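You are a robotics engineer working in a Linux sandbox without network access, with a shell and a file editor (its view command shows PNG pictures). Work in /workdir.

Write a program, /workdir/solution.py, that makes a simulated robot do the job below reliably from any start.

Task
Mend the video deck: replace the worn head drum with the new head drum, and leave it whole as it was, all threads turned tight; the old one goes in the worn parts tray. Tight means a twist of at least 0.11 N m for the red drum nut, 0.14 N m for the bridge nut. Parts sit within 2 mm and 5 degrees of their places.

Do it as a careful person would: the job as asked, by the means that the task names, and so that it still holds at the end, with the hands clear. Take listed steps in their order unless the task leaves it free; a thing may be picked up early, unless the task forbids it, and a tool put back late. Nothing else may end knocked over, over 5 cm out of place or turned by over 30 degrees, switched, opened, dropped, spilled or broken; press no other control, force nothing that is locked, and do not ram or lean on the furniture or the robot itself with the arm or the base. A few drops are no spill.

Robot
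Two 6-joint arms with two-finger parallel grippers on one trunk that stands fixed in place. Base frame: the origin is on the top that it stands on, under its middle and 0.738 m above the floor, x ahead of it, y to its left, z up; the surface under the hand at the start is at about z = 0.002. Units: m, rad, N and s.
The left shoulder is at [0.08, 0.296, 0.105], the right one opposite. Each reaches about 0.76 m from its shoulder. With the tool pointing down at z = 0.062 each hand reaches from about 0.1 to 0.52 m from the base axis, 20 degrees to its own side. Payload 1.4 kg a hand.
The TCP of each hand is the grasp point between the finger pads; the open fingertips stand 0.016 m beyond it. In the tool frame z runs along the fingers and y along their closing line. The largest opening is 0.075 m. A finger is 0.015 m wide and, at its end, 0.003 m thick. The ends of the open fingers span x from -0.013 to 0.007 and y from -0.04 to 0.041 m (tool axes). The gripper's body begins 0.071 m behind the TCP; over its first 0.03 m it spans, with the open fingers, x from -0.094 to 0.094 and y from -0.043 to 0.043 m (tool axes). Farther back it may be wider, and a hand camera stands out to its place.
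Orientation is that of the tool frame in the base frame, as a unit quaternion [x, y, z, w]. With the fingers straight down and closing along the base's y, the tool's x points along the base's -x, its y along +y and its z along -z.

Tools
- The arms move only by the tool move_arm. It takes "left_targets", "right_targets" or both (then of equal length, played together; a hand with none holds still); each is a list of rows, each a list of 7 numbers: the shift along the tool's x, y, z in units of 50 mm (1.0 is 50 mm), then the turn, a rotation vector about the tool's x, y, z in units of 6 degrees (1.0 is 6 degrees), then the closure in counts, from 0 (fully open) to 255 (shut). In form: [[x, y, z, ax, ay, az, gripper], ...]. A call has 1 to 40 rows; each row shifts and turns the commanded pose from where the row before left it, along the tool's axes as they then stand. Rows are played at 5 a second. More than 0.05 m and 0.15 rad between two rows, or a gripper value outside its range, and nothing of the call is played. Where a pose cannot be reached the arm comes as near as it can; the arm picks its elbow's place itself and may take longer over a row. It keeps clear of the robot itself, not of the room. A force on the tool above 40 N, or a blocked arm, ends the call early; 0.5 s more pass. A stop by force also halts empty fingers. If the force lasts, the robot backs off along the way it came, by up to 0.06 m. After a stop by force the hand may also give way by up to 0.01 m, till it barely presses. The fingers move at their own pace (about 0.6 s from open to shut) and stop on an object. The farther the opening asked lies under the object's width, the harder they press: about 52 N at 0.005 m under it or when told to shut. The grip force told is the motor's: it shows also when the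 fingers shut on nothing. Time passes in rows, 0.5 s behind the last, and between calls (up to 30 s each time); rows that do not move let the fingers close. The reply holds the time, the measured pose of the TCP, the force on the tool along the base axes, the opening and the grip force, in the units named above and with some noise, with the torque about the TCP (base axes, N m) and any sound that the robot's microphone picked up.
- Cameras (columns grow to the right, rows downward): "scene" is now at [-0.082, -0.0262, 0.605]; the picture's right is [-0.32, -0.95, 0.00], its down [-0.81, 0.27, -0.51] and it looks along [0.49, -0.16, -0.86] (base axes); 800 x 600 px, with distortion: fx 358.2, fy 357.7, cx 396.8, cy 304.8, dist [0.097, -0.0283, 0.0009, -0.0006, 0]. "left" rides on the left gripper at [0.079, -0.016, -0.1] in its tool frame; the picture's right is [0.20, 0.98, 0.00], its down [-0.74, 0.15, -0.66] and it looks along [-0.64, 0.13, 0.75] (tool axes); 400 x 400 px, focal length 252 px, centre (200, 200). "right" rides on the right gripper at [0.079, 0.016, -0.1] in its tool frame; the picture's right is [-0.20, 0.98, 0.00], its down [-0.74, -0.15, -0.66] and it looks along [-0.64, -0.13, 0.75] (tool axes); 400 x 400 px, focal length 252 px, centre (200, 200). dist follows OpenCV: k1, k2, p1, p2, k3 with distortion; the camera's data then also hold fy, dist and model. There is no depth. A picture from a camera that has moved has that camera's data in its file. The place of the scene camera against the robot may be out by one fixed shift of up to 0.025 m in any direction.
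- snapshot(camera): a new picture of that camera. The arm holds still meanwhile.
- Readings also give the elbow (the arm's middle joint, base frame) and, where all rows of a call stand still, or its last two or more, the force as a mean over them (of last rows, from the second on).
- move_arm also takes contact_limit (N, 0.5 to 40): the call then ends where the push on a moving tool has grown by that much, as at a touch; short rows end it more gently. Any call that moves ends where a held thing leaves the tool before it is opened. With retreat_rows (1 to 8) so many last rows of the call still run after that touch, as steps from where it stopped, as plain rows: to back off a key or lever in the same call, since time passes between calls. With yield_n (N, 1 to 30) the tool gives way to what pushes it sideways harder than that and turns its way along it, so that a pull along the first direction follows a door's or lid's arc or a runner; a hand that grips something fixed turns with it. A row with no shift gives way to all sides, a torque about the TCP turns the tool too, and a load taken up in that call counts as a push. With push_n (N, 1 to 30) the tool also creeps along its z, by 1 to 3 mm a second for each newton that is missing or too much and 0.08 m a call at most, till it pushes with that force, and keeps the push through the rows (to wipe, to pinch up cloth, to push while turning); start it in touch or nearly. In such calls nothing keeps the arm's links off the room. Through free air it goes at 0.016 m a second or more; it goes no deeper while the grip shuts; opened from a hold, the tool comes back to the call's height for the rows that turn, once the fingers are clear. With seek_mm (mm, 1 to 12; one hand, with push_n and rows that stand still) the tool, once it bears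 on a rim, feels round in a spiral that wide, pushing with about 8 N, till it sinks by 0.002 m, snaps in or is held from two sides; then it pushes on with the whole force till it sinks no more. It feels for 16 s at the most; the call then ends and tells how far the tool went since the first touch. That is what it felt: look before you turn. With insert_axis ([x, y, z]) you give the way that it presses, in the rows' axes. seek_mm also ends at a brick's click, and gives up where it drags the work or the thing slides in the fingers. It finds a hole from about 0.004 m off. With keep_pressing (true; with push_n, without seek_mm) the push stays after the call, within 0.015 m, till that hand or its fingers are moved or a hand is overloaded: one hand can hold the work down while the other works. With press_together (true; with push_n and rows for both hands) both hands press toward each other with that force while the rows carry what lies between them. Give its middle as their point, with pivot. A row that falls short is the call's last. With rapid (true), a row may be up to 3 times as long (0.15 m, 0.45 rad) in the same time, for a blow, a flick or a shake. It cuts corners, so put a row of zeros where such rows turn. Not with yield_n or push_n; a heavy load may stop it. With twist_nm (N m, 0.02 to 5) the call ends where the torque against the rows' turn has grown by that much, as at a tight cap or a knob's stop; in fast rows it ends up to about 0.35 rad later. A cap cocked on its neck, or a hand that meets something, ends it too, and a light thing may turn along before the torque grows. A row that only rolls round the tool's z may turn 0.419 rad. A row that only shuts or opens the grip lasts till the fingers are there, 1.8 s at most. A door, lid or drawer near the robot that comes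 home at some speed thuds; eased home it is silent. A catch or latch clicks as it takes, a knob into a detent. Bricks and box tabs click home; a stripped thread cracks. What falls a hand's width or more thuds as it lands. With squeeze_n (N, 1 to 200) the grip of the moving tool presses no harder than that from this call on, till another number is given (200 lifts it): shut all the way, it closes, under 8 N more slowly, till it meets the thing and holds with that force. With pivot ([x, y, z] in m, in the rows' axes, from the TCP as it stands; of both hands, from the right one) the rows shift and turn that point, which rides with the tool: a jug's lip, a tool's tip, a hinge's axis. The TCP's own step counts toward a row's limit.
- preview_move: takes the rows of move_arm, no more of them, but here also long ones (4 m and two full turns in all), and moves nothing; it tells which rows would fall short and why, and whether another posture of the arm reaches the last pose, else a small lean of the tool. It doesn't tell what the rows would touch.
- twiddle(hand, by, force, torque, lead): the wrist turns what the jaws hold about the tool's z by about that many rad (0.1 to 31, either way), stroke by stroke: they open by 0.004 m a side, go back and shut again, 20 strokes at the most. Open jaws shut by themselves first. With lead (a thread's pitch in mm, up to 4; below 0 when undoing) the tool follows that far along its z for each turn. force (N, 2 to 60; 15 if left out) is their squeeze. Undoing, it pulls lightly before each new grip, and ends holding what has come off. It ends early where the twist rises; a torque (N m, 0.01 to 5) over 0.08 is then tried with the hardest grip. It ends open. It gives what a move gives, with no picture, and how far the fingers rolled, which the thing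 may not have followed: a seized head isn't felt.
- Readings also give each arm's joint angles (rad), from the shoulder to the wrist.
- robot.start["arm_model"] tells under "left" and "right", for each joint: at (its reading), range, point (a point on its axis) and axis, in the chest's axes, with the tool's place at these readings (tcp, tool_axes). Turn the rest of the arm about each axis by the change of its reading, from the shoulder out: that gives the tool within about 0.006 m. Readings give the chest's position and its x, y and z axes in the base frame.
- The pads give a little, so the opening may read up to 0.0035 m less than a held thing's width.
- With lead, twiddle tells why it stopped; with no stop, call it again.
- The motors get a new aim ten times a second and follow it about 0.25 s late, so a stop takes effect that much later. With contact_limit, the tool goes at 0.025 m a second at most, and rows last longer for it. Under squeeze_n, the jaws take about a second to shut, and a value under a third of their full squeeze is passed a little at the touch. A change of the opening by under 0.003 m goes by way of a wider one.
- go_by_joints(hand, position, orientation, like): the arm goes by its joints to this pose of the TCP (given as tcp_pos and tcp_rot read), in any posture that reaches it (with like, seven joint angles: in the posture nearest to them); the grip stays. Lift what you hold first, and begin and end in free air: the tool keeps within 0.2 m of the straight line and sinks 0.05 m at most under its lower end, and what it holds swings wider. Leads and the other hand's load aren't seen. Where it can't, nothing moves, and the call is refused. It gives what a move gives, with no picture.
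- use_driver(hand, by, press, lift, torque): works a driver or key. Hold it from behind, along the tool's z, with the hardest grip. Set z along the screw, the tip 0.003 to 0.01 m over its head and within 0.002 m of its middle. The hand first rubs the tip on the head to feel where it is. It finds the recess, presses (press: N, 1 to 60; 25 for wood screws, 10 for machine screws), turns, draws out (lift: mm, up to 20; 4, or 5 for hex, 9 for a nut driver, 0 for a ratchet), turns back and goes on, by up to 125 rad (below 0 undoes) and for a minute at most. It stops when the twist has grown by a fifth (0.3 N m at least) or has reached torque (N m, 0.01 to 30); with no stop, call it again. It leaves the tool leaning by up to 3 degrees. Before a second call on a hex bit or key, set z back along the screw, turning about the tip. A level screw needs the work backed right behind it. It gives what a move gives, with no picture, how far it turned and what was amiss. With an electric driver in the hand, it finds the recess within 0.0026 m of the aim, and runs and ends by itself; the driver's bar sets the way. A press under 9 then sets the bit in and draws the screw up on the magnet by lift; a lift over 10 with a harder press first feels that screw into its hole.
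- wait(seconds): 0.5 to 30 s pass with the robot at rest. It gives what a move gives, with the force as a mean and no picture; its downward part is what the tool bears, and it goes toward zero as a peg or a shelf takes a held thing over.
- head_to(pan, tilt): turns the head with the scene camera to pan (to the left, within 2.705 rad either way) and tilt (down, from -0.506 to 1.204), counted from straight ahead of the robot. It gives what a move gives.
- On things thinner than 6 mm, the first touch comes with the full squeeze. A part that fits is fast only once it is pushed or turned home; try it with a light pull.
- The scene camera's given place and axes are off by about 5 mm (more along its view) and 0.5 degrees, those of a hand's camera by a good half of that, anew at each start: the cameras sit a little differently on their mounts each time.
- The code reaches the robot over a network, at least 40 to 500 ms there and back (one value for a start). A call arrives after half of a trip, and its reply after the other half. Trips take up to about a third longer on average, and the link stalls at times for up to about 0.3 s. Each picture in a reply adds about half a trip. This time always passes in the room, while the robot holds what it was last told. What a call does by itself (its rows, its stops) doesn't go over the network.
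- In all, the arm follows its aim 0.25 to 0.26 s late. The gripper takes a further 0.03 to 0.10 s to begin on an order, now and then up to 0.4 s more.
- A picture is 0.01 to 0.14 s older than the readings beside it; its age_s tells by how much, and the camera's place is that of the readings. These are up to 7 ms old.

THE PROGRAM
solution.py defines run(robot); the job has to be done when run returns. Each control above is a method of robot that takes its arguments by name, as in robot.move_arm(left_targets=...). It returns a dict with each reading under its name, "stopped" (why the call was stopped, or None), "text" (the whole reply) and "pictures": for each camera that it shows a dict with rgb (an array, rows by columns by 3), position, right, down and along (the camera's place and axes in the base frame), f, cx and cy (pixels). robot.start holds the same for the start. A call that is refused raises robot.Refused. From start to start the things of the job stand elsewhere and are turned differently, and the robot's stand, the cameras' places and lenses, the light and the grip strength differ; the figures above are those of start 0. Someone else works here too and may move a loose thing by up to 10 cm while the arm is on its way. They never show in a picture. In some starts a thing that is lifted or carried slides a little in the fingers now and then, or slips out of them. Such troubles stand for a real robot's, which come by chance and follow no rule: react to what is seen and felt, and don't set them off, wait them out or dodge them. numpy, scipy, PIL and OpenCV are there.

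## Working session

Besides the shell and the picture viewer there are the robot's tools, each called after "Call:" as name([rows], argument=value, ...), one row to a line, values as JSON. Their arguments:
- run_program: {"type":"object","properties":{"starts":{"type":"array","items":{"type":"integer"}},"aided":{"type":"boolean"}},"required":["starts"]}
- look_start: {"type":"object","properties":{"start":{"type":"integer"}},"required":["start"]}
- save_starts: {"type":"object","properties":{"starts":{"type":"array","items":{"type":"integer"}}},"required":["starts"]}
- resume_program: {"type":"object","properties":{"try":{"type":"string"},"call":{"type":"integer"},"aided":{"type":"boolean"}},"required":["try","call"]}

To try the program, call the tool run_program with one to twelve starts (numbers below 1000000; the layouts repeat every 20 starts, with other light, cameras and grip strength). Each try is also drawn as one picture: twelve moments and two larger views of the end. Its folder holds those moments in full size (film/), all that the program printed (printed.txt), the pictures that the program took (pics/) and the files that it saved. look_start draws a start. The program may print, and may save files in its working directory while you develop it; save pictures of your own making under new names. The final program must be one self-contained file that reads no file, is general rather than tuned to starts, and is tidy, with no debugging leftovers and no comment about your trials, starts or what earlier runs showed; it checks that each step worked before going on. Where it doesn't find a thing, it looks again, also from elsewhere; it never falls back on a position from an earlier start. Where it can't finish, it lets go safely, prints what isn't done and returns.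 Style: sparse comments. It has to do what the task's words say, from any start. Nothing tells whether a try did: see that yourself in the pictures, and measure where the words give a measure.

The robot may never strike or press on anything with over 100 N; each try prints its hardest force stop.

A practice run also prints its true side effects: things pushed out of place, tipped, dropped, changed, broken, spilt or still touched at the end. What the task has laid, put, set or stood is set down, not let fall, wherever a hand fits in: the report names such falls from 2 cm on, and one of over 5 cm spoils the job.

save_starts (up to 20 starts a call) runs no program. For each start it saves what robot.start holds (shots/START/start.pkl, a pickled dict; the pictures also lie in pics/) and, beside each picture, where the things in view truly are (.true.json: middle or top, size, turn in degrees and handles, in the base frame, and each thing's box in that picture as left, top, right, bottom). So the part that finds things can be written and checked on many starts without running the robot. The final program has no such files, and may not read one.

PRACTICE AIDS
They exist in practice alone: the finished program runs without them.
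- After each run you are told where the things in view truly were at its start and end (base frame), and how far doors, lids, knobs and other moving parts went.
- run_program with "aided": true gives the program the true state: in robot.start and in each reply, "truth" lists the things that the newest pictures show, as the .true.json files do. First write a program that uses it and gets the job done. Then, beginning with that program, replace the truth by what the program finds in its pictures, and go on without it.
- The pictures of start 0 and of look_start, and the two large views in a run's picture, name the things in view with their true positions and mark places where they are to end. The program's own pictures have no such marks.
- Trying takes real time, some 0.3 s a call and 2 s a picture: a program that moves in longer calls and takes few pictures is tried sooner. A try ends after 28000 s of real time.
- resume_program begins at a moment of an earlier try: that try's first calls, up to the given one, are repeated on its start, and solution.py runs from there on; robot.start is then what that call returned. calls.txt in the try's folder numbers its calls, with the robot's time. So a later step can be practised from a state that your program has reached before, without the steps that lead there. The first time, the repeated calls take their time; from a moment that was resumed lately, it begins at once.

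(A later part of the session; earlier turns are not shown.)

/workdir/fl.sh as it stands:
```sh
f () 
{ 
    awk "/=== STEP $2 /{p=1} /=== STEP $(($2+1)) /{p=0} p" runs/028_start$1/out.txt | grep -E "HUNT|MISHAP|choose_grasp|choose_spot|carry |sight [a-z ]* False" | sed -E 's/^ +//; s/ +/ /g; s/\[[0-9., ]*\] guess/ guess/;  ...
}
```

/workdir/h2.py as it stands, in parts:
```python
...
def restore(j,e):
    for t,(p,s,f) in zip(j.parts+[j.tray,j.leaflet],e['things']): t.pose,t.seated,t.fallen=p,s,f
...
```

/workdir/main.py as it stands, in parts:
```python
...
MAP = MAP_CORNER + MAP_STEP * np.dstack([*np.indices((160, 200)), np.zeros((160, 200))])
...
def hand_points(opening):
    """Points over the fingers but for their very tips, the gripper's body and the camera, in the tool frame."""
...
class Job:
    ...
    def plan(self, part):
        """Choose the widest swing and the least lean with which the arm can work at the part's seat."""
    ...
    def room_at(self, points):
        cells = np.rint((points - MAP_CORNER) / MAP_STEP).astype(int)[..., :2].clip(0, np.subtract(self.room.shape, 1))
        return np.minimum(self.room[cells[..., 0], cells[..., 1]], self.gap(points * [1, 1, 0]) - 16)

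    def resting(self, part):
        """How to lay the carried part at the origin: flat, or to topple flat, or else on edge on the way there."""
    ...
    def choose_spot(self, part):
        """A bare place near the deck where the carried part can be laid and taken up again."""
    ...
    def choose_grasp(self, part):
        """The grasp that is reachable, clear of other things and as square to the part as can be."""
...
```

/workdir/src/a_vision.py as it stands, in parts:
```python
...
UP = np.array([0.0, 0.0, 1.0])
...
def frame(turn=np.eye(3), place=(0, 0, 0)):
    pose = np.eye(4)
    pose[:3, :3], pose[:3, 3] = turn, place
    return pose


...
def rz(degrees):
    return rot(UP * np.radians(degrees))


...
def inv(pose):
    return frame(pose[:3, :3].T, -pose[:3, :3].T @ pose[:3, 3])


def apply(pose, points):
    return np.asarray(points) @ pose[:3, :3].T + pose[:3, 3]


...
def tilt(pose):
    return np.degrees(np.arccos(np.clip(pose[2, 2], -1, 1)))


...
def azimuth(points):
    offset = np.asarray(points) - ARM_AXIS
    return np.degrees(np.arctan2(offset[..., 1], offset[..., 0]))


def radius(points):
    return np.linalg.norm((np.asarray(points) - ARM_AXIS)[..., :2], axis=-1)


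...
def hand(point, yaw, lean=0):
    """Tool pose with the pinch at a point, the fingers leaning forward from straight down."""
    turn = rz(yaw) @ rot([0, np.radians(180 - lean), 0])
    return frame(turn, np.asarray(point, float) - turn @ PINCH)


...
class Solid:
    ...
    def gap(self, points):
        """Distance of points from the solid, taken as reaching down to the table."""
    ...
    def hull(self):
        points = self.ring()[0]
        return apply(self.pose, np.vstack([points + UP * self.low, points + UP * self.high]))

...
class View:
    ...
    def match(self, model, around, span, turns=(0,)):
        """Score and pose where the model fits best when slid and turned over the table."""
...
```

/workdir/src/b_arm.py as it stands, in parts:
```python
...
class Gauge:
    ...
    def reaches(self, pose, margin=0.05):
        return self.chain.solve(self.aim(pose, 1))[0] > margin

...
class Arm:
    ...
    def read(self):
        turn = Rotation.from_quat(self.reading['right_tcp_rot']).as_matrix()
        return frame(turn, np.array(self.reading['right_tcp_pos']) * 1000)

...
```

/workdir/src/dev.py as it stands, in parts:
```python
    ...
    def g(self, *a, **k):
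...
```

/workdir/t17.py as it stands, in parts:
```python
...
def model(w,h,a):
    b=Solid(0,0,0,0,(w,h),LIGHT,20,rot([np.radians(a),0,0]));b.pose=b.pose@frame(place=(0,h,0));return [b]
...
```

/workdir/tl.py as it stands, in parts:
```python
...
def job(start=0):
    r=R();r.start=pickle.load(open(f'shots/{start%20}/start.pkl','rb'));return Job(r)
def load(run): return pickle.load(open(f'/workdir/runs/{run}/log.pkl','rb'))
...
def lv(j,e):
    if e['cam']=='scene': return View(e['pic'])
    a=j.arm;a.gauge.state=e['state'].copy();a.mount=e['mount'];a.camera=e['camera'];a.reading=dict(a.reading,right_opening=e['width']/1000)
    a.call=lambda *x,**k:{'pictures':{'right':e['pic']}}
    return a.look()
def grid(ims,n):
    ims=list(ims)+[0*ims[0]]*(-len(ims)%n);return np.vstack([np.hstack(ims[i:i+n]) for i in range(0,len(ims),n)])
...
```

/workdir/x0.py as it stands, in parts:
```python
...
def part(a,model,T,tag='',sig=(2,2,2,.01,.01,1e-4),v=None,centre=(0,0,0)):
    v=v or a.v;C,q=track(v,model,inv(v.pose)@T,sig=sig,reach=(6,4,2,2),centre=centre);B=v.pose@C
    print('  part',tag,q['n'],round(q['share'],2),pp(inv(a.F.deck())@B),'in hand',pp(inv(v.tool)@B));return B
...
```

```bash
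cd /workdir; f(){ awk "/=== STEP $2 /{p=1} /=== STEP $(($2+1)) /{p=0} p" runs/028_start$1/out.txt | sed -n '/DROP/,$p' | grep -E "HUNT|MISHAP [^i]|choose_grasp|choose_spot|carry " | sed -E 's/^ +//; s/ +/ /g; s/\[[0-9., ]*\] guess/ guess/; s/; the commanded.*call/ call/; s/seated False //; s/(first |second )?(bridge nut|drum nut|head drum)//; s/choose_//' | cut -c1-${3:-130}; }; declare -f f > fl.sh; for x in "73 23" "77 23" "78 23" "82 23" "82 21" "66 22" "71 22" "74 22" "82 22" "66 24" "71 24" "76 25" "66 25"; do set -- $x; echo "--- $x $(grep watch_deck runs/028_start$1/out.txt | tail -1 | sed -E 's/.*\] deck/deck/; s/res.*//')"; f $x; done
```

```text
--- 73 23 deck [ 347.1 -276.9    0.5] -34.70 
HUNT  True pics 71-78 [ 421.4 -267.7 36.7] t91 TRUE [ 421. -268. 38.] t90
grasp 64 [ 420.2 -260.6 42.8] [-154.4 24.6 132.3]
!! MISHAP something keeps the fingers from the  call 352
HUNT  False pics 80-135 False TRUE [ 380. -295. 38.] t90
!! MISHAP the  is not in sight call 470
--- 77 23 deck [ 406.9 -219.9    0.5] -46.50 
HUNT  False pics 84-143 False TRUE [ 452. -240. 38.] t90
!! MISHAP the  is not in sight call 472
HUNT  True pics 144-163 [ 456.9 -236.2 38.6] t91 TRUE [ 452. -240. 38.] t90
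grasp 52 [ 458.3 -244.1 43.7] [-177.9 39.1 -77.6]
!! MISHAP something keeps the fingers from the  call 524
--- 78 23 deck [ 401.7 -223.3    0.2] -47.08 
HUNT  True pics 87-98 [ 457.3 -227.4 36.1] t144 TRUE [ 446. -222. 33.] t180
grasp 160 [ 452. -226.7 44. ] [156.1 6.9 130. ]
!! MISHAP the fingers missed the  call 430
HUNT  True pics 103-110 [ 465.3 -222. 32.1] t179 TRUE [ 452. -216. 33.] t180
grasp 144 [ 467.8 -229.5 42.1] [-179.2 37.3 -70.7]
!! MISHAP something keeps the fingers from the  call 458
--- 82 23 deck [ 383.3 -257.1    0.7] -59.12 
HUNT  True pics 172-183 [ 609.4 -522.1 8.4] t142 TRUE
grasp 104 [ 604.3 -516.1 13.7] [-178. 37.6 132.7]
!! MISHAP the fingers missed the  call 577
HUNT  False pics 188-243 False TRUE
!! MISHAP the  is not in sight call 695
--- 82 21 deck [ 383.3 -257.1    0.7] -59.12 
HUNT  False pics 35-90 False TRUE [ 272. -393. 7.] t0 [ 411. -277. 35.] t27
!! MISHAP the  is not in sight call 261
HUNT  False pics 91-146 False TRUE [ 272. -393. 7.] t0 [ 411. -277. 35.] t27
!! MISHAP the  is not in sight call 380
--- 66 22 deck [ 379.1 -241.6    0.3] -40.78 
HUNT bridge True pics 104-111 [ 368.7 -370.4 17.9] t53 TRUE [ 376. -372. 16.] t54
!! MISHAP the fingers cannot get at the bridge call 442
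HUNT bridge True pics 112-119 [ 368.6 -370.6 18.3] t53 TRUE [ 376. -372. 16.] t54
!! MISHAP the fingers cannot get at the bridge call 464
--- 71 22 deck [ 393.9 -187.7    0.8] -44.53 
HUNT bridge True pics 52-59 [ 396.9 -208.4 41.8] t90 TRUE [ 406. -207. 41.] t90
!! MISHAP the fingers cannot get at the bridge call 231
HUNT bridge True pics 60-67 [ 397.1 -208.6 41.5] t90 TRUE [ 406. -207. 41.] t90
!! MISHAP the fingers cannot get at the bridge call 253
--- 74 22 deck [ 425.3 -255.3    0.4] -32.78 
HUNT bridge True pics 93-100 [ 424.9 -387.9 11.3] t2 TRUE [ 430. -383. 8.] t0
grasp 0 [ 422.3 -386.2 21.9] [178.4 0.3 142.9]
!! MISHAP something keeps the fingers from the bridge call 374
HUNT bridge True pics 102-109 [ 425. -387.8 11.3] t1 TRUE [ 430. -383. 8.] t0
grasp 28 [ 419.4 -383.7 19.5] [179.1 28.2 142.4]
!! MISHAP something keeps the fingers from the bridge call 402
!! MISHAP the arm stopped: out of reach call 404
--- 82 22 deck [ 383.3 -257.1    0.7] -59.12 
HUNT bridge True pics 150-157 [ 341.8 -424.8 12.9] t20 TRUE [ 358. -414. 13.] t159
grasp 28 [ 337.4 -419.1 19.2] [-157.3 26.1 156.1]
carry bridge [0.43] [ 5.1 0. 19.5] [-178.7 -30.2 179.8]
spot [ 186. -492. 1.] [ 0. 0. -146.6]
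!! MISHAP the bridge is not where it was laid call 466
grasp 0 [ 191.3 -484.7 17. ] [-179.6 0.8 33.2]
!! MISHAP the bridge has been moved call 483
--- 66 24 deck [ 379.1 -241.6    0.3] -40.78 
HUNT rotor True pics 143-150 [ 417.7 -273.7 31.4] t178 TRUE [ 424. -278. 31.] t180
grasp 128 [ 417.4 -282.7 38.6] [177.6 53.3 -94.6]
!! MISHAP something keeps the fingers from the rotor call 600
HUNT rotor False pics 152-211 False TRUE [ 424. -278. 31.] t180
!! MISHAP the rotor is not in sight call 726
--- 71 24 deck [ 393.9 -187.7    0.8] -44.53 
HUNT rotor True pics 90-121 [ 592.2 -456.6 11.4] t132 TRUE [ 453. -194. 47.] t90
grasp 92 [ 587.4 -450.1 16.3] [-172.1 39.9 135.3]
!! MISHAP the fingers missed the rotor call 462
HUNT rotor True pics 125-144 [ 594.9 -451.8 13.5] t132 TRUE [ 453. -194. 47.] t90
grasp 84 [ 588.2 -446.3 17.3] [174.7 47.5 134.9]
!! MISHAP the fingers missed the rotor call 517
--- 76 25 deck [ 363.6 -208.7    0.6] -43.89 
HUNT worn  False pics 217-260 False TRUE
!! MISHAP the worn  is not in sight call 792
HUNT worn  False pics 261-304 False TRUE
!! MISHAP the worn  is not in sight call 886
--- 66 25 deck [ 379.1 -241.6    0.3] -40.78 
HUNT worn  True pics 215-222 [247.7 -56.2 27.5] t26 TRUE [253. -62. 30.] t27
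grasp 0 [243.5 -56.9 35.9] [-155. -6.3 -109.5]
!! MISHAP something keeps the fingers from the worn  call 782
HUNT worn  True pics 224-231 [247.4 -56.7 27.6] t26 TRUE [253. -62. 30.] t27
grasp 4 [244.8 -58. 36.6] [-161.5 -14. -79.8]
!! MISHAP the fingers missed the worn  call 831
```

```bash
cd /workdir; cat > pm.py <<'E'
from tl import *
import sys
ims=[]
for a in sys.argv[2:]:
    s,ks=a.split(':');L=load(f'{sys.argv[1]}_start{s}')
    for k in map(int,ks.split(',')):
        im=np.ascontiguousarray(L[k]['pic']['rgb'][...,::-1]).copy()
        if im.shape[0]!=400: im=cv2.resize(im[:,100:700],(400,400))
        im=im[:330].copy();cv2.putText(im,f'{s}:{k}',(5,322),0,.7,(0,255,255),2);ims.append(im)
cv2.imwrite('v/a.png',grid(ims,min(4,len(ims))))
E
python3 pm.py 028 74:99,101 66:109,110,151 76:218,219,220 82:36,37 71:58,120; grep -h "wide False" runs/028*/out.txt | sed -E 's/^ *tumbled //; s/ wide False//; s/\|.*//' | awk '{n=$1" "$2; m=$NF; s=$(NF-1); a[n]=a[n]" "substr(s,2)"/"substr(m,2)} END{for(k in a) print k":"a[k]}' | sed -E 's/0\.//g' | cut -c1-420
```

```text
worn head: 89/281 88/280 97/372 ead/rum ead/rum 81/145 95/113 81/153 96/369 ead/rum ead/rum 36/0 ead/rum ead/rum 38/21 ead/rum ead/rum ead/rum 35/5 ead/rum ead/rum 95/327 94/361 96/328 93/353 98/143 97/137 85/175
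new head: ead/rum 92/339 52/22 38/8 50/17 63/46 39/50 ead/rum 92/347 89/317 96/371 93/121 88/302 92/347 86/98 98/389 98/390 97/376
rotor [: 80/113 37/18 41/28 37/6 45/40 38/9 42/66 52/64 37/39 57/45 37/13 60/64 55/43 37/22 46/37 87/134 82/168 87/263 87/265 98/328 70/92 80/190 84/154 79/221 87/265 92/143 83/173 91/294
rotor [208.1: 41/25
rotor [283.3: 44/23
first bridge: 71/71 75/89 1.00/123 99/113 99/121 72/94 85/140 84/106 ridge/ut 37/5 90/156 85/101 79/66 97/118 75/66 84/82 96/110 1.00/124 1.00/122
bridge [: 89/197 91/201 81/179 79/177 94/266 91/261 87/203 86/200 89/230 91/248 54/59 94/290 95/252 92/241 93/256 83/111
rotor : otor /otor otor /otor
drum nut: 36/18 68/62 93/116 97/113 78/72 rum/ut rum/ut 56/33 36/0 37/10 37/7 rum/ut 36/4 40/7 97/112 84/132 83/129 84/132 97/112 rum/ut rum/ut 37/1 45/9 55/23 42/4 rum/ut 44/9 rum/ut 37/11 42/6 rum/ut 68/66 54/28 55/37 72/76 95/115 1.00/124 60/41 rum/ut rum/ut rum/ut rum/ut 42/31 40/27 56/35 36/2 rum/ut
second bridge: 84/128 76/99 74/103 73/79 95/113 99/119 92/98 55/31 37/0 81/104 92/105 71/48 37/6 ridge/ut ridge/ut 38/1 40/10 40/5 40/12 37/0 ridge/ut ridge/ut 35/1 ridge/ut ridge/ut 39/8 ridge/ut 38/8 43/18 ridge/ut ridge/ut 1.00/125 85/130 85/100 80/102 97/116 98/119 ridge/ut 51/19 ridge/ut 53/33 56/34 41/12 39/12 41/8 ridge/ut ridge/ut 53/32 ridge/ut 47/34 51/33 40/12 45/14 ridge/ut ridge/ut
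```

View /workdir/v/a.png

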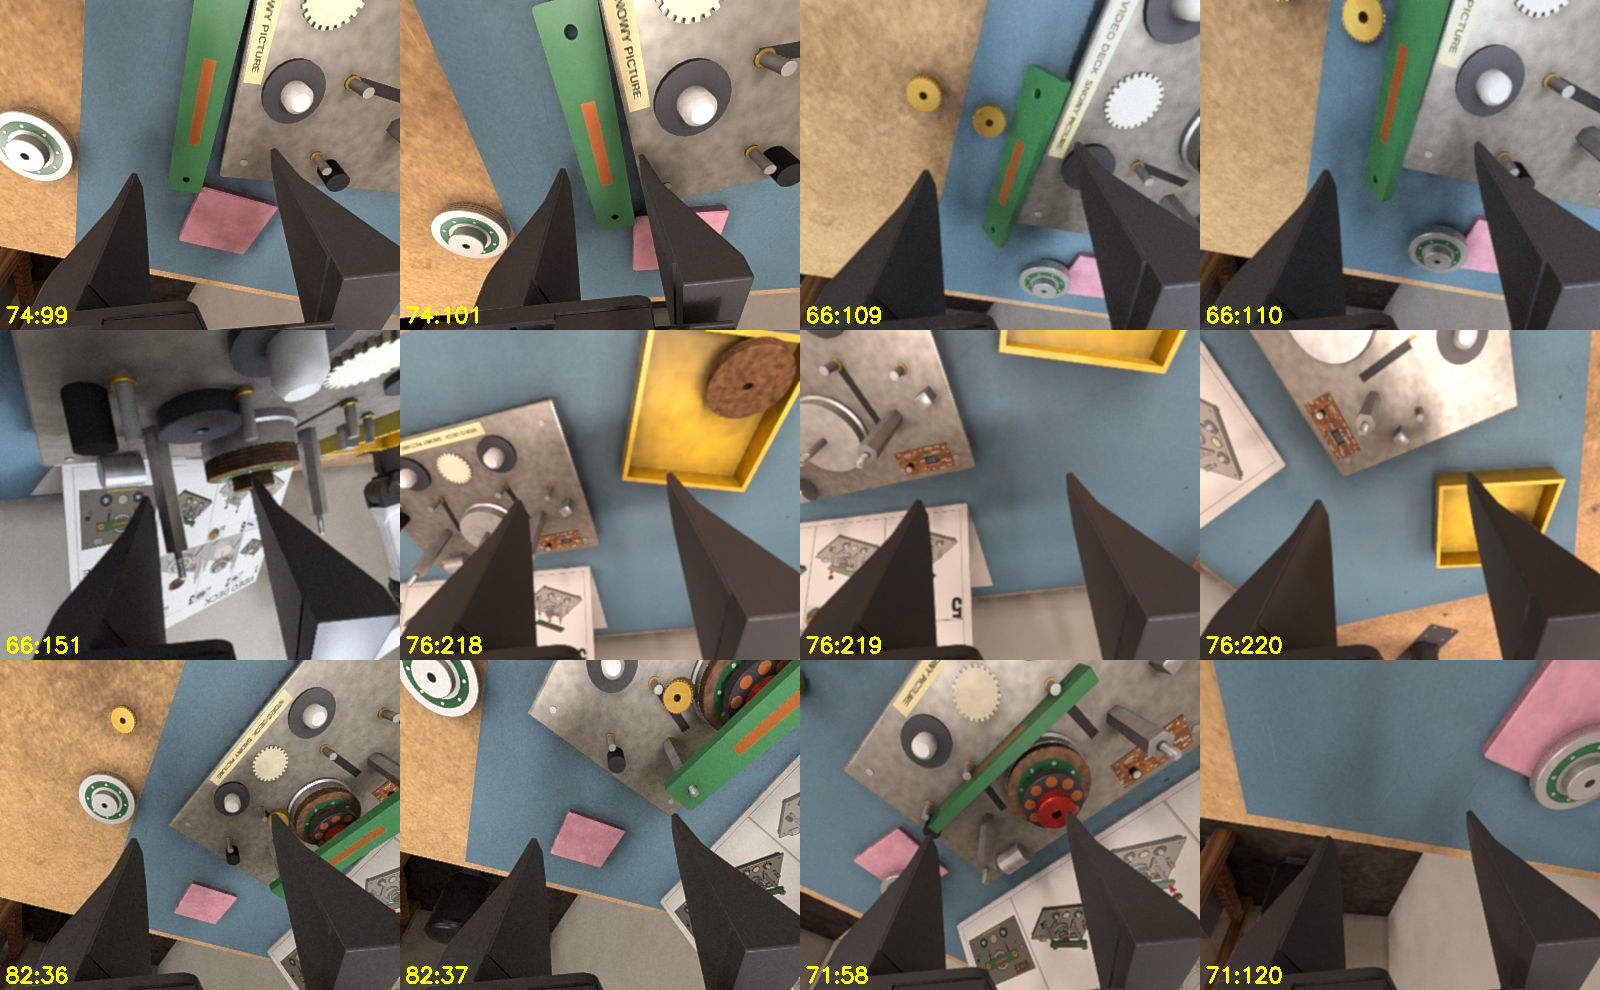

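```bash
cd /workdir; grep -n "def restore" -A8 h2.py; cat > i4.py <<'E'
from h2 import *
import collections
def state(s,step,pic=None,call=None):
    run=f'028_start{s}';j=job(s);L=load(run);d=pickle.load(open(f'runs/{run}/step{step}.pkl','rb'));j.room=d[0]['room']
    e=L[pic] if pic is not None else [e for e in L if e['call']<=call][-1];v=lv(j,e);restore(j,e)
    for p in j.parts: j.plan(p)
    if e['carried']: j.carried=[p for p in j.parts if p.name==e['carried']][0];j.held=e['held']
    return j,L
if __name__=='__main__':
  for s,step,call in (73,26,724),(75,26,773),(78,26,689),(76,24,675):
    j,L=state(s,step,call=call);part=j.carried
    rest=j.resting(part);spots=MAP[::3,::3].reshape(-1,3);spots=spots[(np.abs(radius(spots)-330)<110)&(j.room_at(spots)>part.width/2+10)]
    tool=rest@inv(j.held);print(s,'rest tilt',round(tilt(rest)),'tool lean',round(180-tilt(tool)),np.sign((tool[:3,2]@tool[:3,0]*0+tool[2,0])),'spots',len(spots),'maxroom',j.room_at(MAP.reshape(-1,3)).max().round())
    try: t0=time.time();p=j.choose_spot(part);print('  spot',p[:3,3],round(time.time()-t0,1))
    except Mishap: print('  none')
    c=collections.Counter();leans=[part.lean] if tilt(rest)<=20 else [part.lean,52,-28]
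    for spot in spots[::3]:
        for turn in 0,30,-30,60,-60,75,-75,90,-90:
            pose=frame(rz(azimuth(spot)+turn),spot+UP)@rest;tool=pose@inv(j.held);points=apply(tool,hand_points(part.opening))
            low=np.vstack([apply(pose,part.model[0].hull()),points[points[:,2]<22]]);tools=[tool,*(hand(spot+30*UP,azimuth(spot)+turn,l) for l in leans)]
            c[''.join('1' if x else '0' for x in (j.room_at(low).min()>9,j.gap(points).min()>12,radius(points).min()>115,*[j.arm.gauge.reaches(t,0.1) for t in tools]))]+=1
    print('  ',c.most_common(7))
E
export OMP_NUM_THREADS=1; python3 i4.py
```

```text
3:def restore(j,e):
4-    for t,(p,s,f) in zip(j.parts+[j.tray,j.leaflet],e['things']): t.pose,t.seated,t.fallen=p,s,f
5-def picks(run):
6-    "first look of each pick of a fallen part"
7-    name=None;L=open(f'runs/{run}/out.txt').read().split('\n')
8-    for i,l in enumerate(L):
9-        m=re.match(r'\s*pick (.*)',l)
10-        if m and 'HUNT' in L[i-1]:
11-            for n in L[i+1:i+6]:
73 rest tilt 0 tool lean 23 1.0 spots 41 maxroom 65.0
  none
   [('01111', 53), ('01101', 34), ('00111', 23), ('00101', 16)]
75 rest tilt 90 tool lean 42 1.0 spots 58 maxroom 81.0
  none
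   [('0110110', 80), ('0010110', 45), ('0111101', 21), ('0011101', 13), ('0110111', 11), ('0010101', 4), ('0110101', 2)]
78 rest tilt 89 tool lean 38 1.0 spots 123 maxroom 86.0
  none
   [('0110110', 206), ('0111101', 47), ('0011101', 31), ('0110111', 20), ('0010111', 19), ('1110110', 18), ('0010110', 12)]
76 rest tilt 39 tool lean 38 1.0 spots 259 maxroom 103.0
  spot [ 354.6  -593.44   13.46] 0.4
   [('0110110', 394), ('0111101', 89), ('0111111', 82), ('0110111', 62), ('1110110', 44), ('0011101', 30), ('1111111', 23)]
```

```bash
cd /workdir; for s in 76 73 75 79; do n=$(grep -n "found no footing" runs/028_start$s/out.txt | head -1 | cut -d: -f1); echo "-- $s"; head -$n runs/028_start$s/out.txt | tail -32 | grep -E "carry|check_grip|choose_spot" | sed -E 's/^ +//; s/ +/ /g' | cut -c1-120; head -$n runs/028_start$s/out.txt | tail -12 | grep -E "^ +c[0-9]" | sed -E 's/.*deck\[ *[-0-9.]+ +[-0-9.]+ +([-0-9.]+) *\].* w(.*)/\1(w\2)/' | tr '\n' ' '; echo; done; echo; for s in 76 82; do grep -B6 "not where it was laid" runs/028_start$s/out.txt | grep -E "sight" | sed -E 's/^ +//; s/ +/ /g' | cut -c1-150; done; grep -hE "^ *carry" runs/028*/out.txt | grep -vE "\[-?1(7[5-9]|80)\.[0-9]* +-?[0-4]?\.[0-9]* " | sed -E 's/^ *carry //; s/\].*//; s/(first|second) //' | awk -F'[' '{n=split($2,a,","); s[$1]=s[$1]" "a[n]} END{for(k in s) print k":"s[k]}' | sed 's/ *0\./ /g'
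```

```text
-- 76
carry rotor [0.17] [-5.4 0. 10.7] [162.3 76.2 161.9]
check_grip None [0.21, 0.22, 0.14, 0.12, 0.25, 0.28, 0.18, 0.17, 0.22] [-5.4 0. 10.7] [162.3 76.2 161.9]
choose_spot [ 354.6 -593.4 13.5] [ -3.5 -38.8 -129. ]
check_grip None [0.21, 0.27, 0.22, 0.18, 0.23, 0.33, 0.24, 0.12, 0.12] [-5.4 0. 10.7] [162.3 76.2 161.9]
34.1(w40.8) 30.8(w40.8) 26.9(w40.8) 25.(w40.8) 24.5(w40.8) 24.3(w40.8) 26.2(w40.8) 
-- 73
carry first bridge nut [0.36] [1.6 0. 3.1] [-40. 26.3 -64.5]
check_grip None [0.37, 0.23, 0.19, 0.19, 0.46] [1.6 0. 3.1] [-40. 26.3 -64.5]
choose_spot [ 284.7 -544. 14.4] [104. -35.5 -85.2]
check_grip None [0.43, 0.16, 0.23, 0.23, 0.42] [1.6 0. 3.1] [-40. 26.3 -64.5]
22.5(w21.0) 20.3(w21.0) 17.7(w21.0) 17.3(w21.0) 16.8(w21.0) 17.3(w21.0) 
-- 75
carry first bridge nut [0.5] [-1.5 0. 2.3] [-38.2 26.7 -59.4]
check_grip None [0.52, 0.17, 0.3, 0.22, 0.31] [-1.5 0. 2.3] [-38.2 26.7 -59.4]
choose_spot [ 307.7 -544.8 14.6] [106.2 -38.5 140.9]
check_grip None [0.54, 0.54, 0.51, 0.55, 0.48] [-1.5 0. 2.3] [-38.2 26.7 -59.4]
27.1(w20.9) 22.4(w20.9) 19.3(w20.9) 19.(w20.9) 18.7(w20.9) 19.1(w20.9) 
-- 79
carry rotor [0.89] [-0.4 -0.1 13.1] [-179.5 -24.3 178.9]
check_grip None [0.87, 0.87, 0.09, 0.15] [-0.5 -0.1 13.2] [-179.5 -24.2 178.7]
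choose_spot [ 312. -519. 1.] [ 0. 0. -99.9]
check_grip None [0.95, 0.15, 0.17, 0.06] [-0.3 0. 12.9] [-179.6 -24.5 179.2]
22.8(w40.7) 19.2(w40.7) 15.7(w40.7) 12.7(w40.7) 12.6(w40.7) 12.3(w40.7) 12.8(w40.7) 

sight first bridge nut False [0.09, 0.46, 0.46, 0.33] guess [ 260.7 -431. 4.6] -> 
sight bridge False [0.4, 0.45, 0.44, 0.36] guess [ 183.6 -490.3 2.9] -> 
new head drum : 72 95 59 43 9 92 12 95 95 93 97
drum nut : 74 65 8 19 97 63 77 1.0 93 87 63 7 1.0 72 83 93 1.0
bridge : 75 91 1 98 7 43
worn head drum : 88 89 83 72 87 65 86 97 88 97 87 0 81 96 27 74
bridge nut : 87 78 47 79 56 7 37 8 83 0 76 1.0 1.0 9 97 36 93 28 1.0 55 38 1.0 37 93 87 5 59 9 0 27 65 83 1.0 82 1.0 1.0 1.0 1.0 41 57 93 86 1.0 14 93 1.0 93 93 9
rotor : 81 26 31 78 17 7 89 23 77 79
```

```bash
cd /workdir; cat > i5.py <<'E'
from i4 import *
import sys
for d in sorted(glob.glob('runs/028_*')):
    s=int(d.split('start')[1]);T=open(d+'/out.txt').read().split('\n');step=0
    for i,l in enumerate(T):
        m=re.match(r'=== STEP (\d+)',l)
        if m: step=int(m[1])
        m=re.match(r'\s*pick (.*)',l)
        if not(m and 'HUNT' in T[i-1]): continue
        name=m[1];res=None;pic=None
        for n in T[i+1:]:
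            p=re.match(r'\s*\[pic (\d+)',n)
            if p and pic is None: pic=int(p[1])
            if 'MISHAP' in n: res=n.split('MISHAP')[1][:22];break
            if n.strip().startswith('carry'): res='ok';break
        if pic is None: continue
        j,L=state(s,step,pic=pic);part=[p for p in j.parts if p.name==name][0];j.carried=None
        if not part.fallen: continue
        mid=apply(inv(j.deck)@part.pose,part.middle)
        if (np.abs(mid[:2])>(135,112)).any() and res=='ok': continue
        tool=L[pic];v=lv(j,tool)
        try: lean,pose,grasp=j.choose_grasp(part)
        except Mishap: print(s,name[-8:],mid.round(),'BLOCKED',res);continue
        G=pose@grasp;P=hand_points(part.gape);at=apply(G,P)+np.outer(np.where(P[:,2]>-5,3,0),UP);g=j.gap(at,part)
        print(s,name[-8:],mid.round(),f't{tilt(part.pose):.0f} tool{180-tilt(G):.0f} gap {g.min():.1f}',P[g.argmin()].round(),res,flush=True)
E
export OMP_NUM_THREADS=1; python3 i5.py 2>&1 | sed -E 's/ +/ /g; s/\. / /g; s/\.\]/]/g'
```

```text
66 idge nut [ -8 -14 37] t88 tool53 gap 3.3 [-12 -16 11] ok
66 idge nut [ 72 -18 32] t172 tool54 gap 1.9 [-12 -16 11] something keeps the f
66 idge nut [ 72 -18 33] t168 tool54 gap 2.1 [ 6 16 -11] ok
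66 rotor [51 1 31] t178 tool57 gap -2.8 [-12 -26 11] something keeps the f
66 ead drum [-221 55 27] t26 tool26 gap 5.8 [-64 59 -43] something keeps the f
66 ead drum [-221 54 27] t26 tool26 gap 5.9 [-64 59 -43] the fingers missed th
66 ead drum [-223 73 14] t1 tool1 gap 5.3 [ 6 -37 -11] the fingers missed th
71 idge nut [ 8 -51 38] t3 tool3 gap 11.8 [-32 24 -11] ok
71 idge nut [ 88 -44 34] t9 tool11 gap 3.7 [ 6 -16 11] ok
71 drum nut [ 44 -37 41] t36 tool21 gap 6.4 [ 6 36 -70] ok
71 rotor [330 -52 11] t132 tool44 gap 19.1 [ 70 30 -92] the fingers missed th
71 rotor [328 -47 13] t132 tool48 gap 36.3 [ 70 30 -92] the fingers missed th
72 idge nut [ 33 -81 36] t3 tool3 gap 4.0 [-22 21 0] ok
72 idge nut [ 21 -86 35] t5 tool5 gap 7.9 [-32 24 -11] ok
72 bridge [ 81 -62 35] t6 tool6 gap 2.7 [ 6 24 11] ok
72 drum nut [47 17 36] t6 tool2 gap 3.8 [-22 18 0] ok
72 rotor [ 64 -18 31] t179 tool57 gap 3.7 [ 6 26 11] ok
73 idge nut [ 73 -31 32] t22 tool34 gap 2.2 [ 6 -19 11] ok
73 drum nut [56 50 36] t91 tool35 gap -0.1 [-22 -22 0] something keeps the f
73 ead drum [ 81 -21 48] t35 tool12 gap 4.1 [ 6 45 -33] ok
74 bridge [ 72 -112 11] t2 tool2 gap -2.3 [ 6 24 11] something keeps the f
74 bridge [ 72 -112 11] t1 tool1 gap -2.4 [ 6 24 11] something keeps the f
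74 drum nut [ 31 -88 36] t2 tool2 gap 9.4 [-95 44 -49] ok
75 idge nut [83 -7 35] t13 tool11 gap 2.7 [-12 16 11] ok
75 drum nut [ 20 -23 30] t177 tool34 gap 1.7 [-13 18 0] the fingers missed th
75 drum nut [ 22 -22 30] t176 tool26 gap 3.4 [-42 -18 -22] ok
75 drum nut [ -38 -370 9] t179 tool47 gap 35.2 [ 6 44 -49] the arm stopped: stop
76 idge nut [ 25 -102 8] t10 tool39 gap 1.2 [-22 21 0] ok
76 drum nut [107 -6 55] t4 tool4 gap 8.6 [ 6 44 -49] ok
76 rotor [ 12 -24 47] t90 tool34 gap 4.1 [ 6 26 11] ok
76 ead drum [ 71 -67 44] t24 tool24 gap 8.1 [-3 40 11] ok
77 idge nut [-14 -22 36] t0 tool36 gap 3.7 [-12 -19 11] ok
77 idge nut [ 91 -68 35] t4 tool8 gap 7.5 [ 6 19 11] ok
77 bridge [ 7 -30 45] t110 tool51 gap -0.4 [-43 28 -33] ok
77 drum nut [46 25 38] t91 tool39 gap -0.1 [-12 20 11] something keeps the f
77 rotor [132 -83 21] t48 tool32 gap 7.1 [-95 -52 -49] the fingers missed th
77 rotor [130 -91 22] t90 tool42 gap 9.7 [-12 26 11] ok
77 ead drum [-126 68 29] t47 tool47 gap 5.5 [ 97 30 -120] ok
78 idge nut [ 60 -108 7] t177 tool47 gap 7.3 [-12 19 11] ok
78 bridge [ 78 -85 34] t0 tool0 gap 5.5 [-12 24 11] ok
78 drum nut [43 36 36] t144 tool25 gap 0.9 [ 6 -18 0] the fingers missed th
78 drum nut [45 46 32] t179 tool37 gap -1.7 [-12 20 11] something keeps the f
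78 ead drum [29 70 45] t167 tool40 gap 4.8 [-44 -59 -43] ok
79 idge nut [ -15 -104 11] t3 tool27 gap 4.2 [-12 19 11] ok
79 idge nut [ 44 -28 38] t92 tool6 gap 5.2 [ 6 42 -49] ok
79 bridge [ 62 -43 51] t3 tool3 gap 8.6 [ 6 20 11] ok
79 rotor [ 43 -21 49] t32 tool23 gap 5.4 [-12 26 11] ok
80 idge nut [ 89 -87 35] t2 tool2 gap 10.0 [-12 -19 11] ok
80 bridge [105 -58 34] t2 tool2 gap 8.2 [ 6 -24 11] ok
80 rotor [60 -1 30] t178 tool58 gap 1.6 [ -4 -34 -11] ok
80 ead drum [110 37 31] t0 tool0 gap 3.1 [-22 37 0] ok
82 drum nut [344 58 8] t142 tool38 gap 62.6 [ 97 30 -120] the fingers missed th
82 rotor [55 -2 40] t25 tool28 gap 2.9 [ 6 26 11] ok
82 ead drum [-141 49 22] t154 tool34 gap 5.7 [ 97 30 -92] something keeps the f
```

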